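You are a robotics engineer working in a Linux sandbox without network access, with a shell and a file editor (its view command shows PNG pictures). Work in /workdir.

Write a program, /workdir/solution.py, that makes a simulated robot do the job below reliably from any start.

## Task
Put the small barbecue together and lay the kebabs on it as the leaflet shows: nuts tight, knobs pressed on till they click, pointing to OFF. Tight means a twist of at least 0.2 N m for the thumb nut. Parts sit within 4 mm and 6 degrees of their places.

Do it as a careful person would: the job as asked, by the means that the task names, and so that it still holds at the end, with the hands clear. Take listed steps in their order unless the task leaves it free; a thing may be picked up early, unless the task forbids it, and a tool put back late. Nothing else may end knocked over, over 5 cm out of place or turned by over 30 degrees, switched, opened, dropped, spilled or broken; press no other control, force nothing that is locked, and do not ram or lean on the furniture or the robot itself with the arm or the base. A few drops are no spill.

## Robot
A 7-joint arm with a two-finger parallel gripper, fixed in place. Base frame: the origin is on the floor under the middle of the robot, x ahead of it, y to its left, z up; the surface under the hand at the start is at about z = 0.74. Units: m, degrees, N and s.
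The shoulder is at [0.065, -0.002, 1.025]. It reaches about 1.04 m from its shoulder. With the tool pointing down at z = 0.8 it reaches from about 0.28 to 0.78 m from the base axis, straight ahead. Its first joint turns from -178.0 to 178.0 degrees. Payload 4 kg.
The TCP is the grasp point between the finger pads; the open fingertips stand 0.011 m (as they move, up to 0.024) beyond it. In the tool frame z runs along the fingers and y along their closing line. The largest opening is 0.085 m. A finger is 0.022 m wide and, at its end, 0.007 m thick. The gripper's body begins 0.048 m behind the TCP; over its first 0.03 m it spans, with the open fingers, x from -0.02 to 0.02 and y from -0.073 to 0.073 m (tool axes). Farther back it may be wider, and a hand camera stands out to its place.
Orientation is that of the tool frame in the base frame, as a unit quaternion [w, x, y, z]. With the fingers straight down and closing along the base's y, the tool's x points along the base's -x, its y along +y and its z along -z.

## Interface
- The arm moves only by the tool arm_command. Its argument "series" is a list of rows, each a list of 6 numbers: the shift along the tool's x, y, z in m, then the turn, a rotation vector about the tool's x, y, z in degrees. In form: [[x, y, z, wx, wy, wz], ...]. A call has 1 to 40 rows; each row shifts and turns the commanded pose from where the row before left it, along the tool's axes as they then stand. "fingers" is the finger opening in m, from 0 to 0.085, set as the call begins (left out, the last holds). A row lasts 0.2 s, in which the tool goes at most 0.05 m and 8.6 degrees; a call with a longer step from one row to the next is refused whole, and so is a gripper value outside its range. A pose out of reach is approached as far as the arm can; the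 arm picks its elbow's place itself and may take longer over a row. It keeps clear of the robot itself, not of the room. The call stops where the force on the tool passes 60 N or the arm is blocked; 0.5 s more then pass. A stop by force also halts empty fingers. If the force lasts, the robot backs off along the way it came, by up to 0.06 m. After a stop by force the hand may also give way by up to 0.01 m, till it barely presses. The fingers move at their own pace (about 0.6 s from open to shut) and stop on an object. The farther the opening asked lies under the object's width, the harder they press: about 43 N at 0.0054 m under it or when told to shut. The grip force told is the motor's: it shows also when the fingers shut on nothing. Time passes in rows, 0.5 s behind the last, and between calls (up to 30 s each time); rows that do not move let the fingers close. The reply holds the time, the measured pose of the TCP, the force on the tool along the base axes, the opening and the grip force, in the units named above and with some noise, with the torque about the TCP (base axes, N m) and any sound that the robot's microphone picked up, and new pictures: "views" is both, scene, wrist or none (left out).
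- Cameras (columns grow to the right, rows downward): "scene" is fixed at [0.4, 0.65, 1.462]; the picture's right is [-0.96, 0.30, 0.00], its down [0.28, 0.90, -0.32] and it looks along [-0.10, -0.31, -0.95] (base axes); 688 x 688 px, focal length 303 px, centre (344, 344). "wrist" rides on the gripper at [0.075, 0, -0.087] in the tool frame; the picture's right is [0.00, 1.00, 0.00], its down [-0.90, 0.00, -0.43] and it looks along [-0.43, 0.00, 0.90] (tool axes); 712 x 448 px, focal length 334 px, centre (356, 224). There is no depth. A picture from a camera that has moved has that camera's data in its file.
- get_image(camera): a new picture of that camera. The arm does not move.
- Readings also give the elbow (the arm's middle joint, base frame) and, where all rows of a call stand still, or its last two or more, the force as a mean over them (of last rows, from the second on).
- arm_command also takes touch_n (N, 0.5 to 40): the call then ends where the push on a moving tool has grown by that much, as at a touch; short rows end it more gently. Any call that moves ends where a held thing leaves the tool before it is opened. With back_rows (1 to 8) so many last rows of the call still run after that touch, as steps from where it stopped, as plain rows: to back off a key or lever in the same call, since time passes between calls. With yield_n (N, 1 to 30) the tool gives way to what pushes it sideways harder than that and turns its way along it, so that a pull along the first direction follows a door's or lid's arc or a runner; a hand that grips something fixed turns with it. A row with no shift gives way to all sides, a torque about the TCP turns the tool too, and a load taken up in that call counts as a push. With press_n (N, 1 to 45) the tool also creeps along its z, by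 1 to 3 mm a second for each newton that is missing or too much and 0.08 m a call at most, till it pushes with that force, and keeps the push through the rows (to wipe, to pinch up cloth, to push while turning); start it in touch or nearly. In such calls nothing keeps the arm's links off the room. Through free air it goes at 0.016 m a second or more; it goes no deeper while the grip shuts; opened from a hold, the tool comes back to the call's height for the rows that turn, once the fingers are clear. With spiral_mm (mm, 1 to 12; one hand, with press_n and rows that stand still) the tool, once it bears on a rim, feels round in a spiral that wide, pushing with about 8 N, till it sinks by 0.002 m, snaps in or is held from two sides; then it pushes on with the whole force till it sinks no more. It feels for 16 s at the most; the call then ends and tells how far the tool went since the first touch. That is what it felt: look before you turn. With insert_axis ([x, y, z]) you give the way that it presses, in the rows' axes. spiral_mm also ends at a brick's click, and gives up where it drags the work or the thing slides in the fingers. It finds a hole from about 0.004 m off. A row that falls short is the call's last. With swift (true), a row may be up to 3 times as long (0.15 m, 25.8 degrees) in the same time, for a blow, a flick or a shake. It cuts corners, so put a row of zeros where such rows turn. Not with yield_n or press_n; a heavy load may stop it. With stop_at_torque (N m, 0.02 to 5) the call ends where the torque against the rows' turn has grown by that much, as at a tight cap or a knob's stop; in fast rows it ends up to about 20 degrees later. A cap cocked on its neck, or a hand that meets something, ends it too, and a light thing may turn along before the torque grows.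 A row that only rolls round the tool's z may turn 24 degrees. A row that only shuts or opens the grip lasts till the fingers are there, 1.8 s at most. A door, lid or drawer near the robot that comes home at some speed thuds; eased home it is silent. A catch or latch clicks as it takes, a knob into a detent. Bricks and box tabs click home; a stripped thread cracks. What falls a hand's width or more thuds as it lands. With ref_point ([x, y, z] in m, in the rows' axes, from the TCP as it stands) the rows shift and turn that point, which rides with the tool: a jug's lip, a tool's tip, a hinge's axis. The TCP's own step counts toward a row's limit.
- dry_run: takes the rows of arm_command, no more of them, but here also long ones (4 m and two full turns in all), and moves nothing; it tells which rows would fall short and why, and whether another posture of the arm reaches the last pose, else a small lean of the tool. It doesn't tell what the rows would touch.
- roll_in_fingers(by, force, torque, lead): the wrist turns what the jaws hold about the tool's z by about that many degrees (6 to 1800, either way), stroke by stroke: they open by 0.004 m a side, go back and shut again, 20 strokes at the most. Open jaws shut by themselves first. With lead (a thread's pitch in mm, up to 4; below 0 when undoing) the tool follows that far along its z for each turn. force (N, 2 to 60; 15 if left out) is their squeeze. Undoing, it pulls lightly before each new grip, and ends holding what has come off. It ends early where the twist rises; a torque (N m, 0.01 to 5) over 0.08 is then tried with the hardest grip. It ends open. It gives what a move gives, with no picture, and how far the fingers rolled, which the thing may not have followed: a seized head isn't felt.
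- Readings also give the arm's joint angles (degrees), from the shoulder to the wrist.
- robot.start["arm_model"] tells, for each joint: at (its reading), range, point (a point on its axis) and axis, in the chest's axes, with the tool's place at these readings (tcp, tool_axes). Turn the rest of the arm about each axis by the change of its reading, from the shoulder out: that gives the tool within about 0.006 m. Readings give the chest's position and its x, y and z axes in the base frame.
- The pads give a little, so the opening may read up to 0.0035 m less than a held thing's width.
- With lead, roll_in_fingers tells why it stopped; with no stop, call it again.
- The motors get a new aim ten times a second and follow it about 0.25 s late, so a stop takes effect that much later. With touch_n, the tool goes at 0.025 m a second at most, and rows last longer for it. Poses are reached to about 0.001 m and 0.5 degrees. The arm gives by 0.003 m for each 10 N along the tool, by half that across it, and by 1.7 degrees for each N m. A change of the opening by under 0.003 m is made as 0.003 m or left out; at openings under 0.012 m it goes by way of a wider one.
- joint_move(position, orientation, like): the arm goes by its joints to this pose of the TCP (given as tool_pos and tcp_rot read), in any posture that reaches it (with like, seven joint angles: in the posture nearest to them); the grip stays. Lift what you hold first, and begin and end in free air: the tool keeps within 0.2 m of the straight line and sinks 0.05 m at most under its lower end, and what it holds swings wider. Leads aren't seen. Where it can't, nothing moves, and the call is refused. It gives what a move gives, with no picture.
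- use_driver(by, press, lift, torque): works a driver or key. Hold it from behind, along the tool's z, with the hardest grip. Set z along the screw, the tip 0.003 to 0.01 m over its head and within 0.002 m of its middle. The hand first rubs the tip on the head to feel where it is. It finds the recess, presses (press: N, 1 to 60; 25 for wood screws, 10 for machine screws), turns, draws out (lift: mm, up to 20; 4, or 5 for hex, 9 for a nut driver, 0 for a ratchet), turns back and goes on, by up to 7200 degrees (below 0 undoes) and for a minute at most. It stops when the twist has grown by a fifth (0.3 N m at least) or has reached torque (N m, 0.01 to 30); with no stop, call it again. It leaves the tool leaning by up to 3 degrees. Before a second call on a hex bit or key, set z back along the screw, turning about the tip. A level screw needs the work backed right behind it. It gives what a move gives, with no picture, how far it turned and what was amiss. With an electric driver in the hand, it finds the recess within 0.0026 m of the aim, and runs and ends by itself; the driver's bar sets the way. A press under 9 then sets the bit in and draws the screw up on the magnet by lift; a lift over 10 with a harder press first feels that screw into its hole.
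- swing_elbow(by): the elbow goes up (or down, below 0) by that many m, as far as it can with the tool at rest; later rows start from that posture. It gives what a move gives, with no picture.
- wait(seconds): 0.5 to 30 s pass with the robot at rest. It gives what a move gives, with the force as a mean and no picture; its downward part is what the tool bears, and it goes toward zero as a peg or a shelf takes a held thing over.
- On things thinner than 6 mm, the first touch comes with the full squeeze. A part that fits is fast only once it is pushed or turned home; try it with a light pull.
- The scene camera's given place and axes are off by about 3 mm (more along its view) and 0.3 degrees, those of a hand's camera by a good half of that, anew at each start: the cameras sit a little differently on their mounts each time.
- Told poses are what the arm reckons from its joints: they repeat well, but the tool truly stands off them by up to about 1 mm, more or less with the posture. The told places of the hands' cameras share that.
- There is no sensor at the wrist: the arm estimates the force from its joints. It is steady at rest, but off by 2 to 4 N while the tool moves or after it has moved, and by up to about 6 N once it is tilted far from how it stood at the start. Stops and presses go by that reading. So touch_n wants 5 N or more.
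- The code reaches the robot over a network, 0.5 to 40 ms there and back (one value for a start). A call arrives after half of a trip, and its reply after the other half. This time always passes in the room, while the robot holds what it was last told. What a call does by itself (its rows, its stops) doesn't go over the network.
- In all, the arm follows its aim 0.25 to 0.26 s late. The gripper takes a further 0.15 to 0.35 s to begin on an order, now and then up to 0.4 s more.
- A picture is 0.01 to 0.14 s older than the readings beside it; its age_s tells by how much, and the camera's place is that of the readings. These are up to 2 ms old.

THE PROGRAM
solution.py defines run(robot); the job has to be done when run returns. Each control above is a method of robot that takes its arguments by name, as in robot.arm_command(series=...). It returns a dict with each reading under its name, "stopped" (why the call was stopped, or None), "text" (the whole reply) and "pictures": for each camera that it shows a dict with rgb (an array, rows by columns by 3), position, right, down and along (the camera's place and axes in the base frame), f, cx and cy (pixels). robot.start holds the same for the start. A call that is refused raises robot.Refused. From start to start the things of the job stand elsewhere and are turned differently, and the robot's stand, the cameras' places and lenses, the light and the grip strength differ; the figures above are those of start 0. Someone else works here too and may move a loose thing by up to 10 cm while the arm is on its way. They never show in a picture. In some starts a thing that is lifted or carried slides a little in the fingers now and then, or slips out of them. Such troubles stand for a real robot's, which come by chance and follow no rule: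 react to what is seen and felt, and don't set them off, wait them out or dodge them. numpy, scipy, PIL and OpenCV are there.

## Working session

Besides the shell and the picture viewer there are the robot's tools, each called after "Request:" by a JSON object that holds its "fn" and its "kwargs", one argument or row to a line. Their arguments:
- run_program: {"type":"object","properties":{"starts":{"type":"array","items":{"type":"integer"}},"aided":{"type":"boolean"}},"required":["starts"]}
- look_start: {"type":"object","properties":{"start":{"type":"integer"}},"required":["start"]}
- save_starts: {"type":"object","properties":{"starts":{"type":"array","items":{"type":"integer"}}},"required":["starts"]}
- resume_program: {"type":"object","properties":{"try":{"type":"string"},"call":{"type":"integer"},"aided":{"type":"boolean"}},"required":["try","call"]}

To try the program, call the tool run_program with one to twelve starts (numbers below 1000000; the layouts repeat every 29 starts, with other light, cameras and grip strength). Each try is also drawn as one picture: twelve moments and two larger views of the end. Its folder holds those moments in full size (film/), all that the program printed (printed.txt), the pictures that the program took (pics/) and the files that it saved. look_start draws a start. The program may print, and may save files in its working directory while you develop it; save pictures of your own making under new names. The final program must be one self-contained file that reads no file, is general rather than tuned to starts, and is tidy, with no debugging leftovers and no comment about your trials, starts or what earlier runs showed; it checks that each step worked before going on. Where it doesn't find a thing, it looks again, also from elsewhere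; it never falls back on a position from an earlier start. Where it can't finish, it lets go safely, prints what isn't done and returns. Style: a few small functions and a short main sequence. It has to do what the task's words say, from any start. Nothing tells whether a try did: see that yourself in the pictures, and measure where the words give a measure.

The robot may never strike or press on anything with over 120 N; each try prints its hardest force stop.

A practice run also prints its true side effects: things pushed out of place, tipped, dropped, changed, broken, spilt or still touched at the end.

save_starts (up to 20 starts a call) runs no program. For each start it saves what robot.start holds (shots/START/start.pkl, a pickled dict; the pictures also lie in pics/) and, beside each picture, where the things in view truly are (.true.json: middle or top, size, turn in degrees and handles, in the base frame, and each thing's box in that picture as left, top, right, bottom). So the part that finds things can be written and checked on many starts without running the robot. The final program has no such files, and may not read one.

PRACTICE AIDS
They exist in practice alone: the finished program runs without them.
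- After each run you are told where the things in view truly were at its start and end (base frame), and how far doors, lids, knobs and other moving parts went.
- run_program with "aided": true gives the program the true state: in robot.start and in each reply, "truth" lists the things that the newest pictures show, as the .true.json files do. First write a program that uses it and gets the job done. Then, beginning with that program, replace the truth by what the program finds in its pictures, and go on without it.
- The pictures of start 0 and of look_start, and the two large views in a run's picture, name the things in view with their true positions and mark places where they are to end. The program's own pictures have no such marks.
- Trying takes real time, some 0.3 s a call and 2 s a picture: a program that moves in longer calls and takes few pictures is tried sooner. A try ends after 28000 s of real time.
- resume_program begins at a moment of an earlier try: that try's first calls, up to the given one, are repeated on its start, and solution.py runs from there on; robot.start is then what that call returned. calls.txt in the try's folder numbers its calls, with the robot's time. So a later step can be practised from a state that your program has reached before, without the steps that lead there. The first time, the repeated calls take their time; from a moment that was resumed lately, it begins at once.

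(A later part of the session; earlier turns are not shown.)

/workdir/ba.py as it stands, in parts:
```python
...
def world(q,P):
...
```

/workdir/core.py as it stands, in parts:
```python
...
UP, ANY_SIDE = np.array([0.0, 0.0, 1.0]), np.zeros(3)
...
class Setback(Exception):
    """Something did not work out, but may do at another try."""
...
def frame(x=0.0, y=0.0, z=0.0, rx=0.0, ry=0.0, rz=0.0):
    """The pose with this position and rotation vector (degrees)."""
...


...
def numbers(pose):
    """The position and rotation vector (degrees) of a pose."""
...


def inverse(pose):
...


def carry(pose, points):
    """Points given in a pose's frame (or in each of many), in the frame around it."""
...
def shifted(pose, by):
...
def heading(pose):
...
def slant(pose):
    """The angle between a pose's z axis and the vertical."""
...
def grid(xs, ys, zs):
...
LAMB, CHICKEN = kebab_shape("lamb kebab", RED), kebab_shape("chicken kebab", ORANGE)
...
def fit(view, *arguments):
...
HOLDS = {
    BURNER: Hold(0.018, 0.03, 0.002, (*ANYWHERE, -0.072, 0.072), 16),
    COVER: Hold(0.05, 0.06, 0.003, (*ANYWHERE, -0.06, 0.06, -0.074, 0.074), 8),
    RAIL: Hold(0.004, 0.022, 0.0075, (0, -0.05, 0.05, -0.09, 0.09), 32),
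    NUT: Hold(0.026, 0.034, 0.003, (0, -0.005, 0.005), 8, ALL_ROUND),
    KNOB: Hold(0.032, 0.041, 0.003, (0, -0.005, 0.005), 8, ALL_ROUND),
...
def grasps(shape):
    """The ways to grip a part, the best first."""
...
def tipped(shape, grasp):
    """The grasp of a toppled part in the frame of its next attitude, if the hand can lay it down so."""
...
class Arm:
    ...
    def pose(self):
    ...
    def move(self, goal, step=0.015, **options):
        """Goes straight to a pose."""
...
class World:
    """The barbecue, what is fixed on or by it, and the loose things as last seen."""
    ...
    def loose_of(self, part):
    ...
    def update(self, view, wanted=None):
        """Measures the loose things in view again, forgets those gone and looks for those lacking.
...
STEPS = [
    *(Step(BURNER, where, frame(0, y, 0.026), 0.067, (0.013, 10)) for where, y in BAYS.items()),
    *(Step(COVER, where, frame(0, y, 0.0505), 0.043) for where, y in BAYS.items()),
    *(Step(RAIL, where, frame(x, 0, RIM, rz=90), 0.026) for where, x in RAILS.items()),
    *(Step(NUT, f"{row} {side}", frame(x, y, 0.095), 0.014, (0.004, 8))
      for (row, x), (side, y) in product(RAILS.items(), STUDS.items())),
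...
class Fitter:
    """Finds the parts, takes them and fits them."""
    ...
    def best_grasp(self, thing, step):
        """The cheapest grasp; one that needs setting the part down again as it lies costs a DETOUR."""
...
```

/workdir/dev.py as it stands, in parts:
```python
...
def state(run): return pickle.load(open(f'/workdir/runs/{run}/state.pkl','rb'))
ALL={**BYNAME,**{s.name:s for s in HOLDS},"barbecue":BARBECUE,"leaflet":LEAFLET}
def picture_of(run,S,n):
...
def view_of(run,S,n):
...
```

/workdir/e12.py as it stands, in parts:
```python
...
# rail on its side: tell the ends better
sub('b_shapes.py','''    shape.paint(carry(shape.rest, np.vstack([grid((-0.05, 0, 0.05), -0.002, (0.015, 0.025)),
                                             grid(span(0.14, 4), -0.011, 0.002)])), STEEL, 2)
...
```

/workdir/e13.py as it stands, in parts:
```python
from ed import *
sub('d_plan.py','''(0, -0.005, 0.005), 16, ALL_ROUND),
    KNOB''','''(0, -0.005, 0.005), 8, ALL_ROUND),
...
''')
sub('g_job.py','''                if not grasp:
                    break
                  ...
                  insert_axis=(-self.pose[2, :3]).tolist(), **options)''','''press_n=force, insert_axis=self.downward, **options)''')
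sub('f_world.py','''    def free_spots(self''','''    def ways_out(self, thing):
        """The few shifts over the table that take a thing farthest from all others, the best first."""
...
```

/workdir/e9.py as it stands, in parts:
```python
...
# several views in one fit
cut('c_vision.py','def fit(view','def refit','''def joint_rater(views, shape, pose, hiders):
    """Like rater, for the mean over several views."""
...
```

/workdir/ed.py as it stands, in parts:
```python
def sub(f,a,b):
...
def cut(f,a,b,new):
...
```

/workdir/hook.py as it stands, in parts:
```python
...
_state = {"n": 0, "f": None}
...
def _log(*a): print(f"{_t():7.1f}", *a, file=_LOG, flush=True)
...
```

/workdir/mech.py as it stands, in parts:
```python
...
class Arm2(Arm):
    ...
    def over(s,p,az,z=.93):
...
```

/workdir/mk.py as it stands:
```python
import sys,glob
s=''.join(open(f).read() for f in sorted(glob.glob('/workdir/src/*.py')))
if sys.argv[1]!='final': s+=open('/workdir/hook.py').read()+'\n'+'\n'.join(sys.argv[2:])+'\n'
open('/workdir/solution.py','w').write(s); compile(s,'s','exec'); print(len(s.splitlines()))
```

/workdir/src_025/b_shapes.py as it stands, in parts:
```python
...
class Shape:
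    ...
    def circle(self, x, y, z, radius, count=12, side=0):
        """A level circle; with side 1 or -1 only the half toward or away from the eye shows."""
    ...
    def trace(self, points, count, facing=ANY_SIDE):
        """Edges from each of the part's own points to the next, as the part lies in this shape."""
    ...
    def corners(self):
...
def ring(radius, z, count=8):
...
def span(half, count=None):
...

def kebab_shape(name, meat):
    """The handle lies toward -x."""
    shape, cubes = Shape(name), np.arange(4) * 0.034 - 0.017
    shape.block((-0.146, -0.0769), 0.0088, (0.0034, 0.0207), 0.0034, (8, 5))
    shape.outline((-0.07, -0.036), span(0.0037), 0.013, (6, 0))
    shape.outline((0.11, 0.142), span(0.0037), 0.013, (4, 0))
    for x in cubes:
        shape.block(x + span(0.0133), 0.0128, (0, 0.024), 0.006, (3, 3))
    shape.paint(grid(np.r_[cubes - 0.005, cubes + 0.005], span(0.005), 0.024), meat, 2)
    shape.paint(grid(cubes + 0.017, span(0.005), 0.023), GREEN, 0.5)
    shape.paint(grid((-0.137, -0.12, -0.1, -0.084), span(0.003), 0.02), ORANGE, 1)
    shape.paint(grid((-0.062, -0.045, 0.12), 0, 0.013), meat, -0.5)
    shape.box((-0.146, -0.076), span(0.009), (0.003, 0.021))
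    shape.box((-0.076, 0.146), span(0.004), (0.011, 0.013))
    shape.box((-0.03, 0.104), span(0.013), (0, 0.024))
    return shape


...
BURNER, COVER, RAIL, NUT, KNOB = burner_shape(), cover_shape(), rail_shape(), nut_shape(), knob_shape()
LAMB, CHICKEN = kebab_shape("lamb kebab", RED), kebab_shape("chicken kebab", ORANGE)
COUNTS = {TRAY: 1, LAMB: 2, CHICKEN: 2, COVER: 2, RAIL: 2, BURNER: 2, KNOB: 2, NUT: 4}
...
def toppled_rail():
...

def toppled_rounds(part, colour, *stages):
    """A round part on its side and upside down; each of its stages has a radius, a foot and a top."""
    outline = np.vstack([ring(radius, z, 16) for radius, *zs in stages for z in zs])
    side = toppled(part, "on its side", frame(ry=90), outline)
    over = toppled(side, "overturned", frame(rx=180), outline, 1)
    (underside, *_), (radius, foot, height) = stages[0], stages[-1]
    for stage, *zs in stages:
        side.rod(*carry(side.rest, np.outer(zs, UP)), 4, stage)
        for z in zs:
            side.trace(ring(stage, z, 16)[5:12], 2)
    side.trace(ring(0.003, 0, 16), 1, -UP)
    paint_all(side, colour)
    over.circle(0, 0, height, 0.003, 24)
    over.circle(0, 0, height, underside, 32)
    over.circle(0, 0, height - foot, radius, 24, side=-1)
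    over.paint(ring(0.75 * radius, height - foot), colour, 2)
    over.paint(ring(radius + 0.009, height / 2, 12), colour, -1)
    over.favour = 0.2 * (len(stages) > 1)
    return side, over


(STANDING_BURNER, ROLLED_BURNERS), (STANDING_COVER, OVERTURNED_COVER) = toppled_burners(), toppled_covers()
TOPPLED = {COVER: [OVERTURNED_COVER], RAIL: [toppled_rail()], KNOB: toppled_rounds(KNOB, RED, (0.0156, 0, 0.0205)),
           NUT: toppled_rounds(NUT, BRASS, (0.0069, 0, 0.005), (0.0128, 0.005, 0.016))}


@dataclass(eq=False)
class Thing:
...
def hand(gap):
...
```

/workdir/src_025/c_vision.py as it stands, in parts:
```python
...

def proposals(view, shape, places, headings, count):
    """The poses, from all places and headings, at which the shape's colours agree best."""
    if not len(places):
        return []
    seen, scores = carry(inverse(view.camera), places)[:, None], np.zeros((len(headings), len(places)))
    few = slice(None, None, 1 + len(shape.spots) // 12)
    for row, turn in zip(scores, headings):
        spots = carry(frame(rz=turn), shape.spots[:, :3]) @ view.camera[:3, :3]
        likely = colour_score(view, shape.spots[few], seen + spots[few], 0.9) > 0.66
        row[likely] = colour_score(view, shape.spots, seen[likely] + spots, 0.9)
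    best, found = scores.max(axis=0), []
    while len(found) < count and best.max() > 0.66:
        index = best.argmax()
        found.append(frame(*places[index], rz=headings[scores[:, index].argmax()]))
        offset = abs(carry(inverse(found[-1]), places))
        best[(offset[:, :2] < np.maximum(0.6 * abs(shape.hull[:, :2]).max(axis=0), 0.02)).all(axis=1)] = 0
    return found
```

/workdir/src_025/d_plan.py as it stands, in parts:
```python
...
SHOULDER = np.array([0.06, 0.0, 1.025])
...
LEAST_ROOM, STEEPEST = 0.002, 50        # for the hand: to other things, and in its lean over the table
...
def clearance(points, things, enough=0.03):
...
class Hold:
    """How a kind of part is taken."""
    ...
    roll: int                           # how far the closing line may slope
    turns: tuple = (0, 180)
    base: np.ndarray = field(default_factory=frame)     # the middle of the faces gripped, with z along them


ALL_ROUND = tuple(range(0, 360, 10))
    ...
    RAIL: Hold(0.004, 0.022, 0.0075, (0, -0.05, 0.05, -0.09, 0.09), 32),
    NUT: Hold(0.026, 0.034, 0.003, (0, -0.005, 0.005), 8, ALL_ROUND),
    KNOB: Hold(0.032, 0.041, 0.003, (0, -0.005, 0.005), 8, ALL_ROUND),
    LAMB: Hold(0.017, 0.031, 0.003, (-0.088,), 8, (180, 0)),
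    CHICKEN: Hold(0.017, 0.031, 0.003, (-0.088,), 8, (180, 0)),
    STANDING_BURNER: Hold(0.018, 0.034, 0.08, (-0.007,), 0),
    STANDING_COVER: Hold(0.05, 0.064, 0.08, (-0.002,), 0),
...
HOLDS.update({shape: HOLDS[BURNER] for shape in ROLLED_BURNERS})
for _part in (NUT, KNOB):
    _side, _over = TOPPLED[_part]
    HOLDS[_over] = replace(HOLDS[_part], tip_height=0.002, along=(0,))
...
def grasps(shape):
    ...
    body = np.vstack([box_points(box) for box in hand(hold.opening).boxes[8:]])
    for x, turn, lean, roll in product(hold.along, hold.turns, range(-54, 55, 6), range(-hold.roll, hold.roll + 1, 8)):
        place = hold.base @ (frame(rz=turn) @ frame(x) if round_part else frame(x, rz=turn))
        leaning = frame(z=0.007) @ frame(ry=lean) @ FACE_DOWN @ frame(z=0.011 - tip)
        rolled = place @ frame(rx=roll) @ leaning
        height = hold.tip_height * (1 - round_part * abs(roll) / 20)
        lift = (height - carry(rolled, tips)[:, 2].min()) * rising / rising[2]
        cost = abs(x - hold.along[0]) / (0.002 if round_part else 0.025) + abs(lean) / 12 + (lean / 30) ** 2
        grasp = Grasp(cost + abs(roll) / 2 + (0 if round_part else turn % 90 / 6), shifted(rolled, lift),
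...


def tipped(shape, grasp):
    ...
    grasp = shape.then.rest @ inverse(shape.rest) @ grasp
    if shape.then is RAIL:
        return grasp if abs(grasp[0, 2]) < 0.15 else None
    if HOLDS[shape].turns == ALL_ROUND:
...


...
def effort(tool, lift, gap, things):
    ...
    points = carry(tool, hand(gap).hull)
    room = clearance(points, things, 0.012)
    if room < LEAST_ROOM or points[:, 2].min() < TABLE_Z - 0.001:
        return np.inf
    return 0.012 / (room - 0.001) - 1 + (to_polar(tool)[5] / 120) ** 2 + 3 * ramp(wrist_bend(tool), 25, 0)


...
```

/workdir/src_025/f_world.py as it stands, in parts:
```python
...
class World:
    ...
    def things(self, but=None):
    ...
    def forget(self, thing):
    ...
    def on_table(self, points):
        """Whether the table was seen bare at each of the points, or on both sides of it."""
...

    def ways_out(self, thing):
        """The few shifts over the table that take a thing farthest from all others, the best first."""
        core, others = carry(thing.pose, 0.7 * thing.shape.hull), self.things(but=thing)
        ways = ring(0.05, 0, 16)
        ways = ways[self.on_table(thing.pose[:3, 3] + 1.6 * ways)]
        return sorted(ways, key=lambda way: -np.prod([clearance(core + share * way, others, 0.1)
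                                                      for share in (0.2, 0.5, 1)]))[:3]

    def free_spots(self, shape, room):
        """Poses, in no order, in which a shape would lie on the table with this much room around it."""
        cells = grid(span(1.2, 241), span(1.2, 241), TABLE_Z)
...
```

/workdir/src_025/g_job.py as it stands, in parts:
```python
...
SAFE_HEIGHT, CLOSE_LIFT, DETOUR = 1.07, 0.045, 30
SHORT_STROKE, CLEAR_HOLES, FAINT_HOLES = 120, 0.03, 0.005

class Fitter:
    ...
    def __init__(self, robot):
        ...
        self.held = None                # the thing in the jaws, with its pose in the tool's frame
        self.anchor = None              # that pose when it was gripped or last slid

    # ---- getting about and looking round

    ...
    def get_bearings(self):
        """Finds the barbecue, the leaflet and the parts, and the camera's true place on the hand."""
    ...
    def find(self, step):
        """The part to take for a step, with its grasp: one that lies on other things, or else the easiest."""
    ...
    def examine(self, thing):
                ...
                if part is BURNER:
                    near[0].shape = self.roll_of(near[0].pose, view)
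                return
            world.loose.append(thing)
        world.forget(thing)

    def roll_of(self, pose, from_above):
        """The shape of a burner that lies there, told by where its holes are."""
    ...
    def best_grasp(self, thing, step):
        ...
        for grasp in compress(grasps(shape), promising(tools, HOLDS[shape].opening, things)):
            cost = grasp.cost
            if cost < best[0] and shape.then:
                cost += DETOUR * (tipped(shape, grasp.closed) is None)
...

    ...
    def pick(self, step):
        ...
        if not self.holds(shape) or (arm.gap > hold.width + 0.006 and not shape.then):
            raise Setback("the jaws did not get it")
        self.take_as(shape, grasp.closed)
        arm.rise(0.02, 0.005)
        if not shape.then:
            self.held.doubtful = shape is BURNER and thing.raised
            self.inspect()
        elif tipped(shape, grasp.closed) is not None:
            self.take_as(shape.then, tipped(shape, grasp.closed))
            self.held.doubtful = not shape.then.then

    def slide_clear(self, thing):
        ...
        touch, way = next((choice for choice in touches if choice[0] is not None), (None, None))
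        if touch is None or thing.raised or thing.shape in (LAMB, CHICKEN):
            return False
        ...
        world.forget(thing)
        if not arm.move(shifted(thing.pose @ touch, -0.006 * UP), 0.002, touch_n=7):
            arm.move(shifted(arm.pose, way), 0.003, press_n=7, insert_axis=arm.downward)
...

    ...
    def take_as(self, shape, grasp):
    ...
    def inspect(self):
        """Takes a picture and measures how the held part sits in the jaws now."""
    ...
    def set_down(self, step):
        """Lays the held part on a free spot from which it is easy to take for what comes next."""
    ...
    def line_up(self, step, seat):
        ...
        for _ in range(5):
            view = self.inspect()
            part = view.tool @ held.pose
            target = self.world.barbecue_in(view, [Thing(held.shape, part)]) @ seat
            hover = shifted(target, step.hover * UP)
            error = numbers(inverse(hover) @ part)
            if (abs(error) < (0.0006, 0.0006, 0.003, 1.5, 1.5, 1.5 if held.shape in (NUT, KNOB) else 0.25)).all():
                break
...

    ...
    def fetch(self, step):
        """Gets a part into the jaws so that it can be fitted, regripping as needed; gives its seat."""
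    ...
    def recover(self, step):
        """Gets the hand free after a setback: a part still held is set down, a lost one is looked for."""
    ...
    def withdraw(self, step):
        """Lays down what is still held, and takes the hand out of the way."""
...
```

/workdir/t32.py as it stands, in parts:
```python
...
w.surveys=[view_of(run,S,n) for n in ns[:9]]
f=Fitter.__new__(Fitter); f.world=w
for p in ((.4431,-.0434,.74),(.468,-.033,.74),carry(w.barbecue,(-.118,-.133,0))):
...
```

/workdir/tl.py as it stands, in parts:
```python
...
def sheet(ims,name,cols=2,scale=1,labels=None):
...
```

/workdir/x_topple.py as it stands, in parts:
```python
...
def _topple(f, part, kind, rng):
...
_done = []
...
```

```bash
cd /workdir && cat > e14.py <<'EOF'
from ed import *
sub('c_vision.py','''def proposals(view''','''def hub_ring(view, pose):
    """How clearly the hub on a nut's underside shows on the face that is up; the other face is smooth."""
    points = np.array([ring(radius, 0.016, 36) for radius in np.linspace(0.0055, 0.0095, 9)])
    pixels = np.float32(view.pixels(carry(inverse(view.camera) @ pose, points)))
    tone = cv2.remap(view.tones, pixels[..., 0], pixels[..., 1], cv2.INTER_LINEAR)[..., :2].sum(axis=2)
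    bend = (tone[:-4] - 2 * tone[2:-2] + tone[4:]) / tone.mean()
    return np.median(abs(sum(np.roll(bend, by, axis=1) for by in (-1, 0, 1)) / 3).max(axis=0))


def proposals(view''')
sub('b_shapes.py','''    over.favour = 0.2 * (len(stages) > 1)
''','')
sub('b_shapes.py','''def toppled_rounds(part, colour, *stages):''','''def toppled_rounds(part, colour, bore, *stages):''')
sub('b_shapes.py','''    side.trace(ring(0.003, 0, 16), 1, -UP)''','''    side.trace(ring(bore, 0, 16), 1, -UP)''')
sub('b_shapes.py','''    over.circle(0, 0, height, 0.003, 24)''','''    over.circle(0, 0, height, bore, 24)''')
sub('b_shapes.py','''RAIL: [toppled_rail()], KNOB: toppled_rounds(KNOB, RED, (0.0156, 0, 0.0205)),
           NUT: toppled_rounds(NUT, BRASS, (0.0069''','''RAIL: [toppled_rail()],
           KNOB: toppled_rounds(KNOB, RED, 0.003, (0.0156, 0, 0.0205)),
           NUT: toppled_rounds(NUT, BRASS, 0.0036, (0.0069''')
sub('g_job.py','''SHORT_STROKE, CLEAR_HOLES, FAINT_HOLES = 120, 0.03, 0.005''','''SHORT_STROKE, CLEAR_HOLES, FAINT_HOLES, CLEAR_HUB = 120, 0.03, 0.005, 0.035''')
sub('g_job.py','''                    near[0].shape = self.roll_of(near[0].pose, view)
''','''                    near[0].shape = self.roll_of(near[0].pose, view)
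                if part is NUT and near[0].shape.period == 1:
                    near[0].shape = TOPPLED[NUT][1] if hub_ring(view, near[0].pose) > CLEAR_HUB else NUT
''')
# two-way clearance
sub('d_plan.py','''    room = clearance(points, things, 0.012)
    if room < LEAST_ROOM or''','''    room = clearance(points, things, 0.02)
    if LEAST_ROOM <= room < 0.02:
        hulls = np.vstack([carry(thing.pose, thing.shape.hull) for thing in things])
        room = clearance(hulls, [Thing(hand(gap), tool)], room)
    if room < LEAST_ROOM or''')
sub('d_plan.py','''return 0.012 / (room - 0.001) - 1''','''return 0.012 / (min(room, 0.012) - 0.001) - 1''')
# failed grips
sub('g_job.py','''        self.anchor = None              # that pose when it was gripped or last slid
''','''        self.anchor = None              # that pose when it was gripped or last slid
        self.misses = []                # the tool's poses in which a grip has failed
''')
sub('g_job.py','''            cost = grasp.cost
''','''            cost = grasp.cost + sum(4 * (abs(miss - thing.pose @ grasp.approach) < (0.3, 0.3, 0.15, 0.01)).all()
                                    for miss in self.misses)
''')
sub('g_job.py','''        world.forget(thing)
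        if not arm.move(thing.pose @ grasp.approach, 0.005, touch_n=10):''','''        world.forget(thing)
        self.misses.append(thing.pose @ grasp.approach)
        if not arm.move(thing.pose @ grasp.approach, 0.005, touch_n=10):''')
sub('g_job.py','''            raise Setback("the jaws did not get it")
''','''            raise Setback("the jaws did not get it")
        self.misses.pop()
''')
# sliding: go down until it touches; prefer ways toward easy reach
sub('g_job.py','''shifted(thing.pose @ touch, -0.006 * UP), 0.002''','''shifted(thing.pose @ touch, -0.8 * thing.shape.corners[-1] * UP), 0.002''')
cut('f_world.py','    def ways_out','    def free_spots','''    def ways_out(self, thing):
        """The few shifts over the table that take a thing best away from all others and into easy reach."""
        def merit(way):
            room = np.prod([clearance(core + share * way, self.things(but=thing), 0.06) for share in (0.2, 0.5, 1)])
            return room * np.exp(-20 * max(0.6, np.hypot(*(thing.pose[:3, 3] + way - SHOULDER)[:2])))

        core, ways = carry(thing.pose, 0.7 * thing.shape.hull), ring(0.05, 0, 16)
        return sorted(ways[self.on_table(thing.pose[:3, 3] + 1.6 * ways)], key=merit, reverse=True)[:3]

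''')
EOF
python3 e14.py && sed -i 's/f.world=w/f.world=w; f.misses=[]/' t31.py t32.py t26.py && python3 t32.py && python3 t31.py; for r in 157 164 170; do echo == $r; python3 tt.py 026_start$r 0 3000 kebab 'DROPPED (lamb|chi)|track_down' | grep -v tray | awk '/DROPPED lamb/{p=1} p' | grep -v "foot 0.8" | cut -c1-70 | head -12; done
```

```text
[-0.151 -0.134  0.001] inf
   [-0.007 -0.05   0.   ] [ 1.1 -2.8 40.2 -0.  -0.  30. ] 0.47796313710345084 1.8
   [-0.025 -0.043  0.   ] [ 0.  -3.  40.2 -0.  -0.  30. ] 0.4053058200340802 2.6
   [ 0.013 -0.048  0.   ] [ 2.1 -2.1 40.2 -0.  -0.  30. ] 0.5996204987934948 3.5
[-0.124 -0.138  0.001] inf
   [-0.025 -0.043  0.   ] [-2.2 -1.3 40.1  1.6 -5.9 30. ] 0.4732555920515715 0.9
   [-0.04 -0.03  0.  ] [-1.1 -2.8 40.2 -0.  -0.  30. ] 0.47330912140002585 1.7
   [-0.007 -0.05   0.   ] [-2.2 -1.3 40.1  1.6 -5.9 30. ] 0.658570376809104 2.6
[-0.118 -0.133  0.   ] inf
   [-0.04 -0.03  0.  ] [-4.5 -6.8 40.1  1.6 -5.9 30. ] 1.028847393813713 1.0
   [-0.025 -0.043  0.   ] [-2.2 -7.3 40.1  1.6 -5.9 30. ] 0.5734278660380301 1.9
   [-0.048 -0.013  0.   ] [ -2.4 -12.5  37.9  21.6 -16.   68.8] 2.7016986098310922 2.4
3 019_start119 ('knob', [-204.0, -85.0], 4.5, 'roll 8 z 29.8')
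4 019_start120 ('knob', [-191.0, -42.0], 2.5, 'roll 0 z 26.6')
6 020_start122 ('knob', [-191.0, -18.0], 2.5, 'roll 0 z 26.6')
7 020_start123 ('knob', [-198.0, -43.0], 8.4, 'roll 8 z 30.6')
9 020_start125 ('knob', [-191.0, -97.0], 9.1, 'roll -7 z 30.6')
11 025_start127 (' nut', [-141.0, 147.0], 3.7, 'roll 0 z 28.4')
12 026_start157 (' nut', [-145.0, 141.0], 6.0, 'roll 0 z 28.3') (' nut', [163.0, 70.0], 3.0, 'roll 0 z 27.8')
14 026_start159 (' nut', [-150.0, -133.0], None, None)
16 026_start161 ('knob', [-206.0, -108.0], 7.0, 'roll -7 z 29.8')
18 026_start163 ('knob', [-195.0, -43.0], 4.0, 'roll -7 z 29.0') (' nut', [-194.0, 89.0], 2.5, 'roll 0 z 27.0')
23 026_start168 (' nut', [-192.0, 86.0], 2.5, 'roll 0 z 27.0')
24 024_start169 ('knob', [-191.0, 26.0], 2.5, 'roll 0 z 26.6')
25 026_start170 ('knob', [145.0, -78.0], 4.5, 'roll -7 z 29.8')
26 021_start142 (' nut', [-190.0, -29.0], 3.0, 'roll 0 z 27.8')
27 024_start172 ('knob', [-207.0, -76.0], 3.0, 'roll 0 z 27.4')
28 024_start173 ('knob', [-192.0, 52.0], 6.5, 'roll 8 z 29.0')
[]
== 157
978.3 DROPPED lamb kebab 569
984.3 track_down
   T 576 0.195 -0.568 0.779 yaw -139.0 tilt 8 foot 0.746
   T 576 0.221 -0.597 0.756 yaw -127.0 tilt 0 foot 0.744
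   T 597 0.194 -0.568 0.779 yaw -139.0 tilt 8 foot 0.746
   T 597 0.317 -0.472 0.763 yaw -127.0 tilt 0 foot 0.75
1039.2 track_down
1050.8 track_down
1143.5 track_down
1155.5 track_down
1193.2 track_down
   T 708 0.286 -0.512 0.756 yaw -127.0 tilt 0 foot 0.744
== 164
944.2 DROPPED lamb kebab 576
950.6 track_down
   T 583 0.614 -0.321 0.759 yaw -67.0 tilt 1 foot 0.743
   T 583 0.678 -0.335 0.756 yaw -72.0 tilt 0 foot 0.744
   T 602 0.632 -0.186 0.775 yaw -73.0 tilt 0 foot 0.762
1005.5 track_down
1015.4 track_down
1112.7 track_down
1124.8 track_down
   T 715 0.648 -0.236 0.775 yaw -73.0 tilt 0 foot 0.763
1165.6 DROPPED chicken kebab 715
   T 722 0.661 -0.209 0.756 yaw -80.0 tilt 0 foot 0.744
== 170
1332.2 DROPPED lamb kebab 809
1338.3 track_down
   T 816 0.705 -0.023 0.766 yaw 146.0 tilt 94 foot 0.735
   T 841 0.706 -0.021 0.787 yaw -157.0 tilt 87 foot 0.758
   T 889 0.18 0.631 0.753 yaw 53.0 tilt 90 foot 0.74
   T 907 0.179 0.631 0.773 yaw -139.0 tilt 90 foot 0.76
   T 937 0.651 0.169 0.776 yaw -60.0 tilt 0 foot 0.763
1511.3 DROPPED lamb kebab 937
1517.6 track_down
   T 944 0.655 0.169 0.757 yaw -74.0 tilt 90 foot 0.744
   T 965 0.654 0.168 0.78 yaw -44.0 tilt 81 foot 0.761
   T 998 0.677 0.125 0.776 yaw -60.0 tilt 0 foot 0.764
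```

```bash
cd /workdir && cat > t36.py <<'EOF'
from dev import *
ims=[];labs=[]
for run,lo,hi,c in (('026_start157',575,590,(.195,-.568,.779)),('026_start164',582,595,(.614,-.321,.759)),('026_start170',815,832,(.705,-.023,.766)),('026_start170',943,957,(.655,.169,.757))):
    S=state(run); ns=[m for m,v in S['views'].items() if v['tool'] is not None and lo<=m<=hi]
    def off(n):
        p=carry(inverse(S['views'][n]['tool']@S['mount']),c); return np.hypot(*p[:2])
    n=min(ns,key=off); print(run,ns,n); ims.append(picture_of(run,S,n)['rgb']); labs.append(run[-3:]+' %d'%n)
sheet(ims,'a',2,1,labs)
EOF
python3 t36.py
```

```text
026_start157 [576, 578, 580, 582, 584, 586, 589] 578
026_start164 [583, 585, 587, 590] 585
026_start170 [816, 818, 820, 822, 824, 826, 829] 818
026_start170 [944, 946, 948, 950, 953] 948
```

View /workdir/v/a.png

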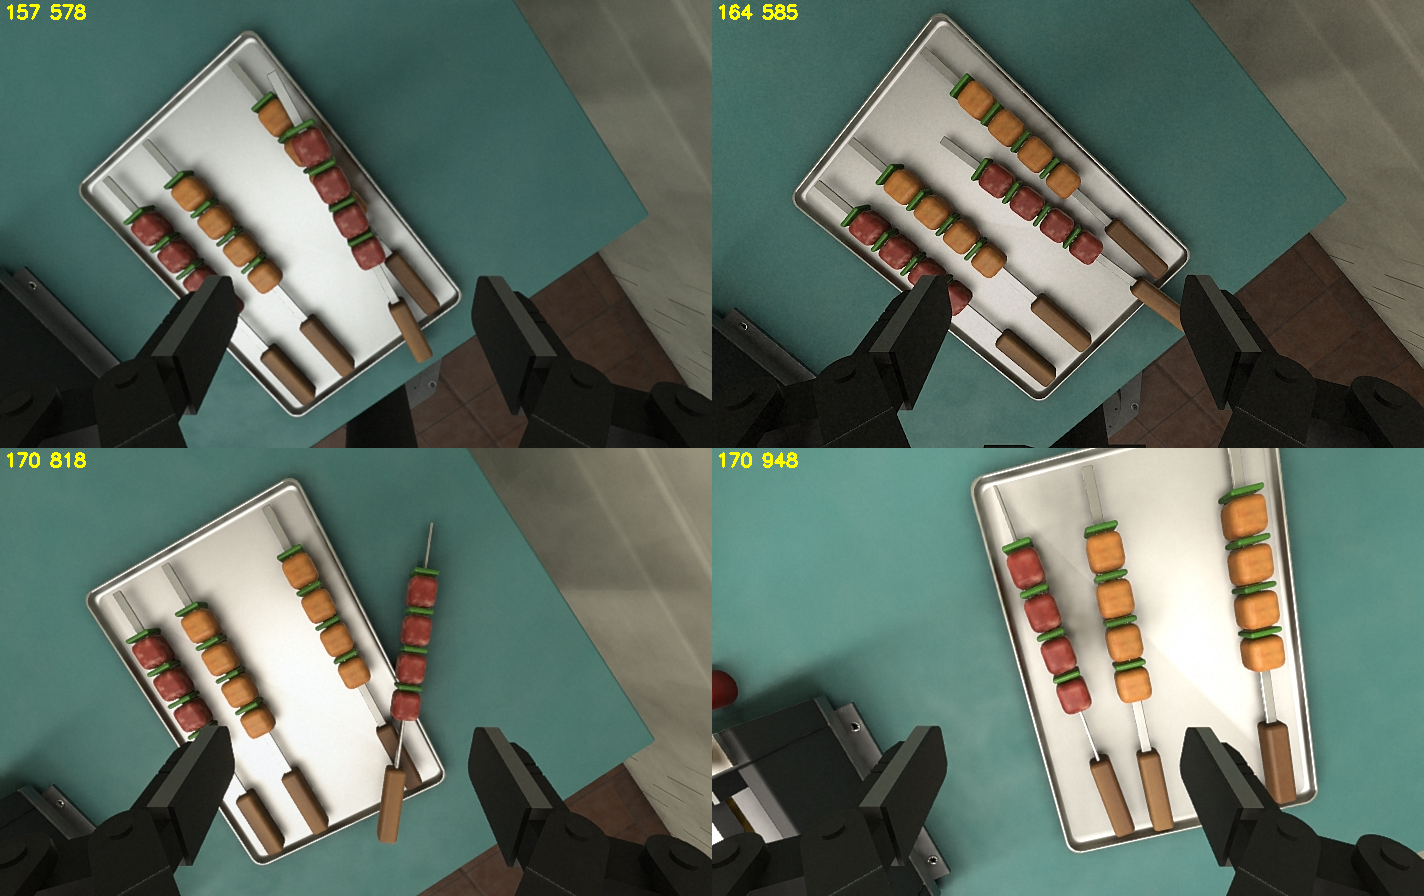

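```bash
cd /workdir && cat > t37.py <<'EOF'
from dev import *
for run in ('026_start157','026_start164'):
    S=state(run); w=World(); w.barbecue=S['barbecue']
    w.fixed=[Thing(ALL[a],p) for a,p in S['fixed']]
    w.loose=[Thing(ALL[a],p) for a,p in S['loose']]
    f=Fitter.__new__(Fitter); f.world=w; f.misses=[]
    for t in w.loose:
        if t.shape in (LAMB,CHICKEN):
            print(run,t.shape.name,numbers(t.pose).round(3)[:3],round(heading(t.pose)),round(slant(t.pose)))
            H=HOLDS[t.shape]
            for h in (.003,.008):
                o=[]
                for x in (-.088,-.1,-.115,-.13):
                    HOLDS[t.shape]=replace(H,along=(x,),tip_height=h); grasps.cache_clear()
                    o.append(round(float(f.best_grasp(t,STEPS[13 if t.shape is LAMB else 15])[0]),1))
                print('   ',h,o)
            HOLDS[t.shape]=H
EOF
python3 t37.py
```

```text
026_start157 chicken kebab [ 0.22  -0.597  0.744] -37 0
    0.003 [inf, inf, inf, inf]
    0.008 [inf, inf, inf, inf]
026_start157 lamb kebab [ 0.195 -0.569  0.767] -49 8
    0.003 [inf, inf, 17.2, 8.0]
    0.008 [6.9, 8.2, 9.7, 2.2]
026_start164 chicken kebab [ 0.679 -0.334  0.744] 18 0
    0.003 [inf, inf, inf, inf]
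    0.008 [inf, 13.4, 14.5, inf]
026_start164 lamb kebab [ 0.614 -0.322  0.744] 24 0
    0.003 [inf, inf, 11.0, 0.5]
    0.008 [inf, inf, 4.1, 0.5]
```

```bash
cd /workdir && cat > e15.py <<'EOF'
from ed import *
sub('b_shapes.py','''def kebab_shape(name, meat):
    """The handle lies toward -x."""''','''def kebab_shape(name, meat, half_blade=0.0037):
    """The handle lies toward -x."""''')
sub('b_shapes.py','''(-0.07, -0.036), span(0.0037)''','''(-0.07, -0.036), span(half_blade)''')
sub('b_shapes.py','''(0.11, 0.142), span(0.0037)''','''(0.11, 0.142), span(half_blade)''')
sub('b_shapes.py','''(0.0128, 0.005, 0.016))}
''','''(0.0128, 0.005, 0.016))}
ROLLED_KEBABS = {kebab: replace(kebab_shape(f"{kebab.name} rolled", meat, 0.001), then=kebab,
                                rest=frame(0, 0.012, 0.012, rx=90)) for kebab, meat in ((LAMB, RED), (CHICKEN, ORANGE))}
''')
sub('d_plan.py','''    turns: tuple = (0, 180)
''','''    turns: tuple = (0, 180)
    stray: float = 0.025                # how far from the best place a grip is worse by one
    raises: tuple = (0,)                # how much higher the fingertips may stay
''')
sub('d_plan.py','''(0, -0.005, 0.005), 8, ALL_ROUND),
    KNOB''','''(0, -0.005, 0.005), 8, ALL_ROUND, 0.002),
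    KNOB''')
sub('d_plan.py','''0.041, 0.003, (0, -0.005, 0.005), 8, ALL_ROUND)''','''0.041, 0.003, (0, -0.005, 0.005), 8, ALL_ROUND, 0.002)''')
sub('d_plan.py','''    LAMB: Hold(0.017, 0.031, 0.003, (-0.088,), 8, (180, 0)),
    CHICKEN: Hold(0.017, 0.031, 0.003, (-0.088,), 8, (180, 0)),
''','')
sub('d_plan.py','''for _part in (NUT, KNOB):
''','''HOLDS.update({shape: Hold(0.017, 0.031, 0.003, (-0.088, -0.1, -0.115), 8, (180, 0), 0.002, (0, 0.005))
              for shape in (*ROLLED_KEBABS, *ROLLED_KEBABS.values())})
for _part in (NUT, KNOB):
''')
sub('d_plan.py','''    for x, turn, lean, roll in product(hold.along, hold.turns, range(-54, 55, 6), range(-hold.roll, hold.roll + 1, 8)):
''','''    for x, up, turn, lean, roll in product(hold.along, hold.raises, hold.turns, range(-54, 55, 6),
                                           range(-hold.roll, hold.roll + 1, 8)):
''')
sub('d_plan.py','''abs(roll) / 20)
''','''abs(roll) / 20) + up
''')
sub('d_plan.py','''abs(x - hold.along[0]) / (0.002 if round_part else 0.025) + abs(lean)''','''(abs(x - hold.along[0]) + 3 * up) / hold.stray + abs(lean)''')
sub('d_plan.py','''    if shape.then is RAIL:
''','''    if shape.then in (RAIL, LAMB, CHICKEN):
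''')
EOF
python3 e15.py; cat > t38.py <<'EOF'
from dev import *
def blade_edges(view,pose,half):
    ys=span(.008,33)
    pts=grid(np.linspace(-.068,-.04,15),ys,.013).reshape(15,33,3)
    pix=np.float32(view.pixels(carry(inverse(view.camera)@pose,pts)))
    tone=np.median(cv2.remap(view.tones,pix[...,0],pix[...,1],cv2.INTER_LINEAR),axis=0)
    slope=np.linalg.norm(tone[2:]-tone[:-2],axis=1); k=round(2*half/.0005)
    return np.minimum(slope[:-k],slope[k:]).max()
ims=[];labs=[];res=[]
for run in ['026_start157','026_start164','026_start168','026_start170']+['024_start%d'%n for n in (168,169,172,173,176,186,187,189,190,191)]:
    S=state(run); done=[]
    for n,a,p,q,sp,g in S['fits']:
        if 'kebab' in a and sp[4]==3 and sp[0]==.001 and S['views'][n]['tool'][2,3]<.81:
            v=view_of(run,S,n); sh=ALL[a]; pose=v.camera@p
            spread=(.001,.001,.001,.5,1,.5)
            qs=[fit(v,s.alone,pose,spread)[1] for s in (sh,ROLLED_KEBABS[sh])]
            b=[blade_edges(v,pose,h) for h in (.0037,.001)]
            res.append((round(qs[1]-qs[0],2),round(b[0],2),round(b[1],2),run[:3]+run[-4:],n))
            if run=='026_start170' or len(res)%9==0: ims.append(cv2.resize(v.rgb.astype(np.uint8),None,fx=.5,fy=.5)[:,90:270]); labs.append('%s %d'%(run[-3:],n))
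res.sort(); print(len(res))
for r in res[:3]+res[-12:]: print(*r)
sheet(ims,'a',7,1,labs)
EOF
python3 t38.py
```

```text
62
-0.22 3.15 0.79 024t176 497
-0.19 0.57 0.57 024t168 404
-0.18 2.76 0.36 026t170 1028
-0.06 2.43 1.21 024t190 419
-0.06 2.69 0.93 026t157 569
-0.06 2.74 0.64 026t164 602
-0.04 0.98 1.44 024t187 543
-0.04 2.51 1.04 024t189 503
-0.04 3.05 0.74 024t189 475
-0.03 1.31 0.85 024t186 468
-0.03 2.41 1.01 024t187 482
-0.01 3.53 0.71 026t157 597
0.02 0.63 1.33 026t168 753
0.11 0.73 2.42 026t170 965
0.17 0.2 5.79 026t170 907
```

View /workdir/v/a.png

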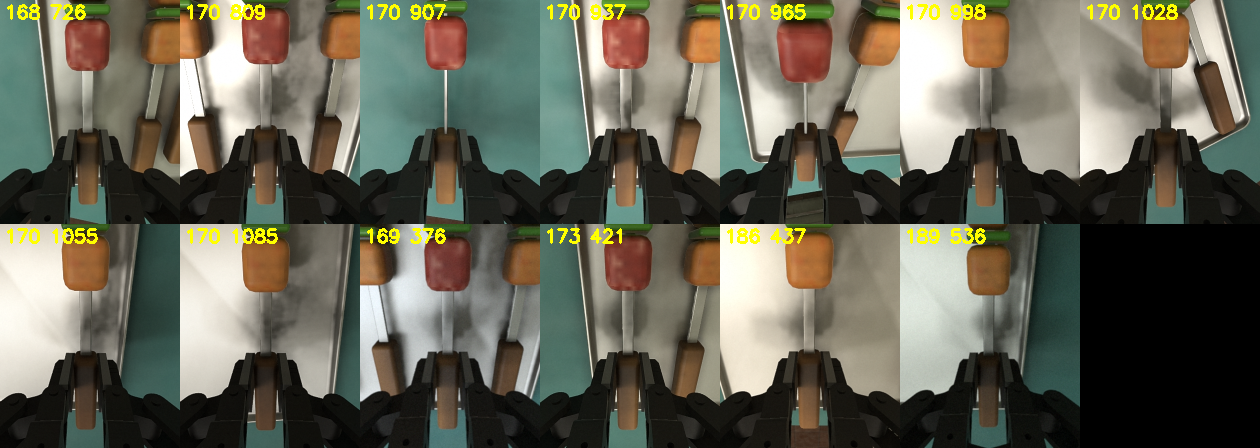

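```bash
cd /workdir && python3 tt.py 026_start168 1000 1300 lamb 'DROPPED (lamb|chi)' | cut -c1-70 | head -14
```

```text
   T 704 0.607 -0.495 0.776 yaw -71.0 tilt 0 foot 0.763
1228.6 DROPPED lamb kebab 704
   T 711 0.626 -0.469 0.756 yaw -73.0 tilt 0 foot 0.744
   T 726 0.573 -0.397 0.776 yaw -71.0 tilt 0 foot 0.763
   T 728 0.572 0.034 0.9 yaw -91.0 tilt 2 foot 0.882
   T 730 0.569 0.033 0.869 yaw -91.0 tilt 2 foot 0.851
   T 732 0.57 0.033 0.848 yaw -91.0 tilt 2 foot 0.83
   T 736 0.57 0.034 0.844 yaw -91.0 tilt 0 foot 0.832
```

```bash
cd /workdir && cat > e16.py <<'EOF'
from ed import *
import re,glob
sub('b_shapes.py','''LAMB, CHICKEN = kebab_shape(''','''KEBABS = LAMB, CHICKEN = kebab_shape(''')
for f in glob.glob('/workdir/src/*.py'):
    s=open(f).read(); open(f,'w').write(s.replace('in (LAMB, CHICKEN)','in KEBABS').replace('(RAIL, LAMB, CHICKEN)','(RAIL, *KEBABS)').replace('(*ROLLED_KEBABS, *','(*KEBABS, *'))
sub('g_job.py','if shape not in KEBABS:','if shape.part not in KEBABS:')
sub('g_job.py','thing.raised or thing.shape in KEBABS','thing.raised or thing.shape.part in KEBABS')
sub('g_job.py','''            self.inspect()
        elif tipped(shape, grasp.closed) is not None:
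            self.take_as(shape.then, tipped(shape, grasp.closed))
''','''            view = self.inspect()
            if shape in KEBABS and shape in world.upset and blade_on_edge(view, shape, view.tool @ self.held.pose):
                shape = self.held.shape = ROLLED_KEBABS[shape]
        if shape.then and tipped(shape, grasp.closed) is not None:
            self.take_as(shape.then, tipped(shape, grasp.closed))
''')
sub('c_vision.py','''def proposals(view''','''def blade_on_edge(view, kebab, pose):
    """Whether a kebab is rolled so that its flat skewer stands on edge."""
    level, rolled = (fit(view, shape.alone, pose, (0.001, 0.001, 0.001, 0.5, 1, 0.5))[1]
                     for shape in (kebab, ROLLED_KEBABS[kebab]))
    return rolled > level + 0.06


def proposals(view''')
EOF
python3 e16.py; cat > x_roll.py <<'EOF'
def _get(f, step):
    for _ in range(4):
        try: f.fetch(step); _log("GOT"); print("got", step.shape.name, [x["tilt"] for x in _TRUTH.get(_state["n"], []) if x["name"] == step.shape.name and x["centre"][2] > .762]); return True
        except Setback as e: print(e); f.recover(step)
        except DeadEnd as e: print("DEAD", e); return False
_boe = blade_on_edge
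def _once(*a):
    global blade_on_edge
    blade_on_edge = _boe; return True
def _keep(w, part, t):
    for o in w.loose_of(part):
        if o is not t: w.loose.remove(o); w.fixed.append(o)
def _run(robot):
    global blade_on_edge
    f = Fitter(robot); f.get_bearings(); w = f.world
    for step in (STEPS[12], STEPS[14]):
        _keep(w, step.shape, f.find(step)[0]); w.upset.add(step.shape); blade_on_edge = _once
        if _get(f, step):
            try: f.set_down(step)
            except Setback as e: print(e); f.recover(step)
        if f.held: f.withdraw(step)
    try:
        _topple(f, NUT, 180, None); t = _done[-1]; _keep(w, NUT, t); w.forget(t); w.upset.add(NUT)
        if _get(f, STEPS[6]): f.set_down(STEPS[6])
    except (Setback, DeadEnd) as e: print("nut", e)
EOF
python3 mk.py dev "$(cat x_topple.py)" '_parts.update({s: k for k, s in ROLLED_KEBABS.items()})' "$(cat x_roll.py)" '_state["limit"]=2400'
```

```text
2078
```

Request:
{"fn": "run_program", "kwargs": {
  "starts": [160,164,157],
  "aided": true
}}

```text
start 160: the program ran to its end; ended at 497 s after 242 calls; force stops 0; side effects: none; picture: runs/027_start160/film.png
truly, at the start (base frame, m): burner tube middle [0.046, 0.493, 0.75], turned -44.0 degrees; flame cover middle [0.231, 0.634, 0.754], turned -50.0 degrees; burner tube middle [0.114, 0.446, 0.75], turned -70.0 degrees; flame cover middle [0.277, 0.548, 0.754], turned 134.0 degrees; skewer rail middle [-0.014, 0.742, 0.755], turned 86.0 degrees; skewer rail middle [0.13, 0.652, 0.755], turned 38.0 degrees; lamb kebab middle [0.703, 0.098, 0.756], turned -43.0 degrees; lamb kebab middle [0.627, 0.169, 0.756], turned -43.0 degrees; chicken kebab middle [0.741, 0.063, 0.756], turned -43.0 degrees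; chicken kebab middle [0.665, 0.134, 0.756], turned -43.0 degrees; gas knob middle [0.376, 0.091, 0.75], turned 127.0 degrees; gas knob middle [0.45, 0.123, 0.75], turned -130.0 degrees; thumb nut middle [0.12, 0.343, 0.748], turned 101.0 degrees; thumb nut middle [0.18, 0.262, 0.748], turned -85.0 degrees; thumb nut middle [0.438, 0.04, 0.748], turned 33.0 degrees; thumb nut middle [0.873, 0.049, 0.748], turned 117.0 degrees
truly, at the end (base frame, m): burner tube middle [0.046, 0.493, 0.75], turned -44.0 degrees; flame cover middle [0.231, 0.634, 0.754], turned -50.0 degrees; burner tube middle [0.114, 0.446, 0.75], turned -70.0 degrees; flame cover middle [0.277, 0.548, 0.754], turned 134.0 degrees; skewer rail middle [-0.014, 0.742, 0.755], turned 86.0 degrees; skewer rail middle [0.13, 0.652, 0.755], turned 38.0 degrees; lamb kebab middle [0.6, -0.117, 0.753], turned 144.0 degrees; lamb kebab middle [0.627, 0.169, 0.756], turned -43.0 degrees; chicken kebab middle [0.741, 0.063, 0.756], turned -43.0 degrees; chicken kebab middle [-0.091, 0.61, 0.752], turned 33.0 degrees; gas knob middle [0.376, 0.091, 0.75], turned 127.0 degrees; gas knob middle [0.45, 0.123, 0.75], turned -130.0 degrees; thumb nut middle [0.12, 0.343, 0.748], turned 101.0 degrees; thumb nut middle [0.18, 0.262, 0.748], turned -85.0 degrees; thumb nut middle [0.76, -0.13, 0.748], turned -130.0 degrees; thumb nut middle [0.873, 0.049, 0.748], turned 117.0 degrees
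got lamb kebab [90]
got chicken kebab [0]
got thumb nut [0]
sim 497.1 real 752 cpu 54 MB 242

start 164: the program ran to its end; ended at 407 s after 172 calls; force stops 0; side effects: none; picture: runs/027_start164/film.png
truly, at the start (base frame, m): burner tube middle [0.61, 0.399, 0.75], turned 83.0 degrees; flame cover middle [0.568, 0.496, 0.754], turned -76.0 degrees; burner tube middle [0.372, 0.408, 0.75], turned -82.0 degrees; flame cover middle [0.398, 0.659, 0.754], turned 109.0 degrees; skewer rail middle [0.438, 0.588, 0.755], turned 14.0 degrees; skewer rail middle [0.505, 0.538, 0.755], turned 14.0 degrees; lamb kebab middle [0.663, -0.286, 0.756], turned -73.0 degrees; lamb kebab middle [0.632, -0.187, 0.756], turned -73.0 degrees; chicken kebab middle [0.679, -0.336, 0.756], turned -73.0 degrees; chicken kebab middle [0.648, -0.236, 0.756], turned -73.0 degrees; gas knob middle [0.425, -0.035, 0.75], turned -71.0 degrees; gas knob middle [0.524, -0.054, 0.75], turned -149.0 degrees; thumb nut middle [0.489, 0.416, 0.748], turned 59.0 degrees; thumb nut middle [0.294, 0.481, 0.748], turned 87.0 degrees; thumb nut middle [0.747, 0.176, 0.748], turned -103.0 degrees; thumb nut middle [0.437, -0.084, 0.748], turned 92.0 degrees
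truly, at the end (base frame, m): burner tube middle [0.61, 0.399, 0.75], turned 83.0 degrees; flame cover middle [0.568, 0.496, 0.754], turned -76.0 degrees; burner tube middle [0.372, 0.408, 0.75], turned -82.0 degrees; flame cover middle [0.398, 0.659, 0.754], turned 109.0 degrees; skewer rail middle [0.438, 0.588, 0.755], turned 14.0 degrees; skewer rail middle [0.505, 0.538, 0.755], turned 14.0 degrees; lamb kebab middle [0.632, -0.187, 0.756], turned -73.0 degrees; gas knob middle [0.425, -0.035, 0.75], turned -71.0 degrees; gas knob middle [0.524, -0.054, 0.75], turned -149.0 degrees; thumb nut middle [0.489, 0.416, 0.748], turned 59.0 degrees; thumb nut middle [0.38, 0.32, 0.748], turned 124.0 degrees; thumb nut middle [0.747, 0.176, 0.748], turned -103.0 degrees; thumb nut middle [0.437, -0.084, 0.748], turned 92.0 degrees
no free spot to set it down
no free spot to set it down
no free spot to set it down
no free spot to set it down
no free spot to set it down
no free spot to set it down
no free spot to set it down
no free spot to set it down
got thumb nut [0]
sim 406.6 real 696 cpu 83 MB 241

start 157: the program ran to its end; ended at 395 s after 193 calls; force stops 0; side effects: none; picture: runs/027_start157/film.png
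truly, at the start (base frame, m): burner tube middle [0.628, 0.078, 0.75], turned -127.0 degrees; flame cover middle [0.791, -0.038, 0.754], turned -132.0 degrees; burner tube middle [0.632, 0.007, 0.75], turned -129.0 degrees; flame cover middle [0.852, -0.18, 0.754], turned 51.0 degrees; skewer rail middle [0.831, 0.186, 0.755], turned -69.0 degrees; skewer rail middle [0.738, 0.09, 0.755], turned -38.0 degrees; lamb kebab middle [0.254, -0.554, 0.756], turned -127.0 degrees; lamb kebab middle [0.317, -0.472, 0.756], turned -127.0 degrees; chicken kebab middle [0.222, -0.596, 0.756], turned -127.0 degrees; chicken kebab middle [0.285, -0.513, 0.756], turned -127.0 degrees; gas knob middle [0.259, -0.306, 0.75], turned 87.0 degrees; gas knob middle [0.448, -0.463, 0.75], turned -159.0 degrees; thumb nut middle [0.542, -0.479, 0.748], turned 130.0 degrees; thumb nut middle [0.723, -0.301, 0.748], turned -29.0 degrees; kebab tray middle [0.27, -0.534, 0.746], turned -127.0 degrees
truly, at the end (base frame, m): burner tube middle [0.628, 0.078, 0.75], turned -127.0 degrees; flame cover middle [0.791, -0.038, 0.754], turned -132.0 degrees; burner tube middle [0.632, 0.007, 0.75], turned -129.0 degrees; flame cover middle [0.852, -0.18, 0.754], turned 51.0 degrees; skewer rail middle [0.831, 0.186, 0.755], turned -69.0 degrees; skewer rail middle [0.738, 0.09, 0.755], turned -38.0 degrees; lamb kebab middle [0.15, -0.71, 0.752], turned -130.0 degrees; lamb kebab middle [0.317, -0.472, 0.756], turned -127.0 degrees; chicken kebab middle [0.222, -0.596, 0.756], turned -127.0 degrees; chicken kebab middle [0.286, -0.513, 0.756], turned -127.0 degrees; gas knob middle [0.259, -0.306, 0.75], turned 87.0 degrees; gas knob middle [0.448, -0.463, 0.75], turned -159.0 degrees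; thumb nut middle [0.525, -0.055, 0.748], turned 140.0 degrees; thumb nut middle [0.73, 0.211, 0.748], turned -9.0 degrees; thumb nut middle [0.723, -0.301, 0.748], turned -29.0 degrees
got lamb kebab [0]
no free spot to set it down
no free spot to set it down
no free spot to set it down
no free spot to set it down
got thumb nut [0]
sim 394.6 real 635 cpu 61 MB 241
```

```bash
cd /workdir && python3 mk.py final; python3 tt.py 027_start160 70 380 kebab 'laid|GOT|SETBACK in pick|found (lamb|chi)' | grep -v tray | uniq -f1 | cut -c1-120 | head -32; sed -i "s/^for run in .*/for run in ['027_start160','027_start157']:/; s/run=='026_start170' or len(res)%9==0/1/; s/res\[:3\]+res\[-12:\]/res/" t38.py; python3 t38.py
```

```text
1920
76.9 found lamb kebab [704,97.8,744,0,0,46.9] grasp [-88,0,27.4,-0,0,0] 0.0
   T 46 0.703 0.098 0.775 yaw -43.0 tilt 0 foot 0.763
120.4 laid lamb kebab [610,-110,740,0,0,138.4] [0,0,8.5,36,0,0]
128.4 found lamb kebab [607.8,-112.5,744,0,0,139] grasp [-88,0,27.4,-0,0,0] 0.0
   T 57 0.606 -0.114 0.753 yaw -40.0 tilt 90 foot 0.74
135.1 found lamb kebab [607.3,-112.2,744,0,0,139] grasp [-88,0,27.4,-0,0,0] 0.0
157.2 GOT
   T 74 0.608 -0.112 0.773 yaw -115.0 tilt 90 foot 0.76
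179.1 laid lamb kebab [600,-120,740,0,0,-37.2] [0,0,0,0,0,0]
179.1 found chicken kebab [666.3,133.5,744,0,0,46.8] grasp [-88,0,27.4,-0,0,0] 0.0
183.1 found chicken kebab [666.1,133.3,744,0,0,46.8] grasp [-88,0,27.4,-0,0,0] 0.0
   T 84 0.6 -0.117 0.753 yaw 144.0 tilt 90 foot 0.74
   T 99 0.666 0.134 0.776 yaw -43.0 tilt 0 foot 0.764
231.0 laid chicken kebab [-90,610,740,0,0,125.9] [0,0,8.5,36,0,0]
239.2 found chicken kebab [-69.9,623.2,744,0,0,120.3] grasp [-88,0,27.4,-0,0,0] 0.0
   T 111 -0.07 0.622 0.752 yaw 30.0 tilt 0 foot 0.74
241.9 found chicken kebab [-69.9,623.1,744,0,0,120.1] grasp [-88,0,27.4,-0,0,0] 0.0
268.5 GOT
   T 130 -0.07 0.621 0.772 yaw 31.0 tilt 0 foot 0.76
284.3 laid chicken kebab [-90,610,740,0,0,123.1] [0,0,0,0,0,0]
   T 140 -0.091 0.61 0.752 yaw 33.0 tilt 0 foot 0.74
325.8 laid thumb nut on its side [760,-120,740,0,0,116.2] [0,0,2.4,0,0,0]
360.0 laid thumb nut on its side [770,-90,740,-0,-0,-127.8] [0,0,0,0,0,0]
7
-0.13 4.23 0.92 027t157 62
-0.08 2.21 1.26 027t160 130
-0.08 2.29 0.8 027t157 83
-0.07 2.27 1.26 027t160 99
-0.07 3.0 1.6 027t157 36
-0.05 1.82 0.97 027t160 46
-0.01 0.36 2.08 027t160 74
```

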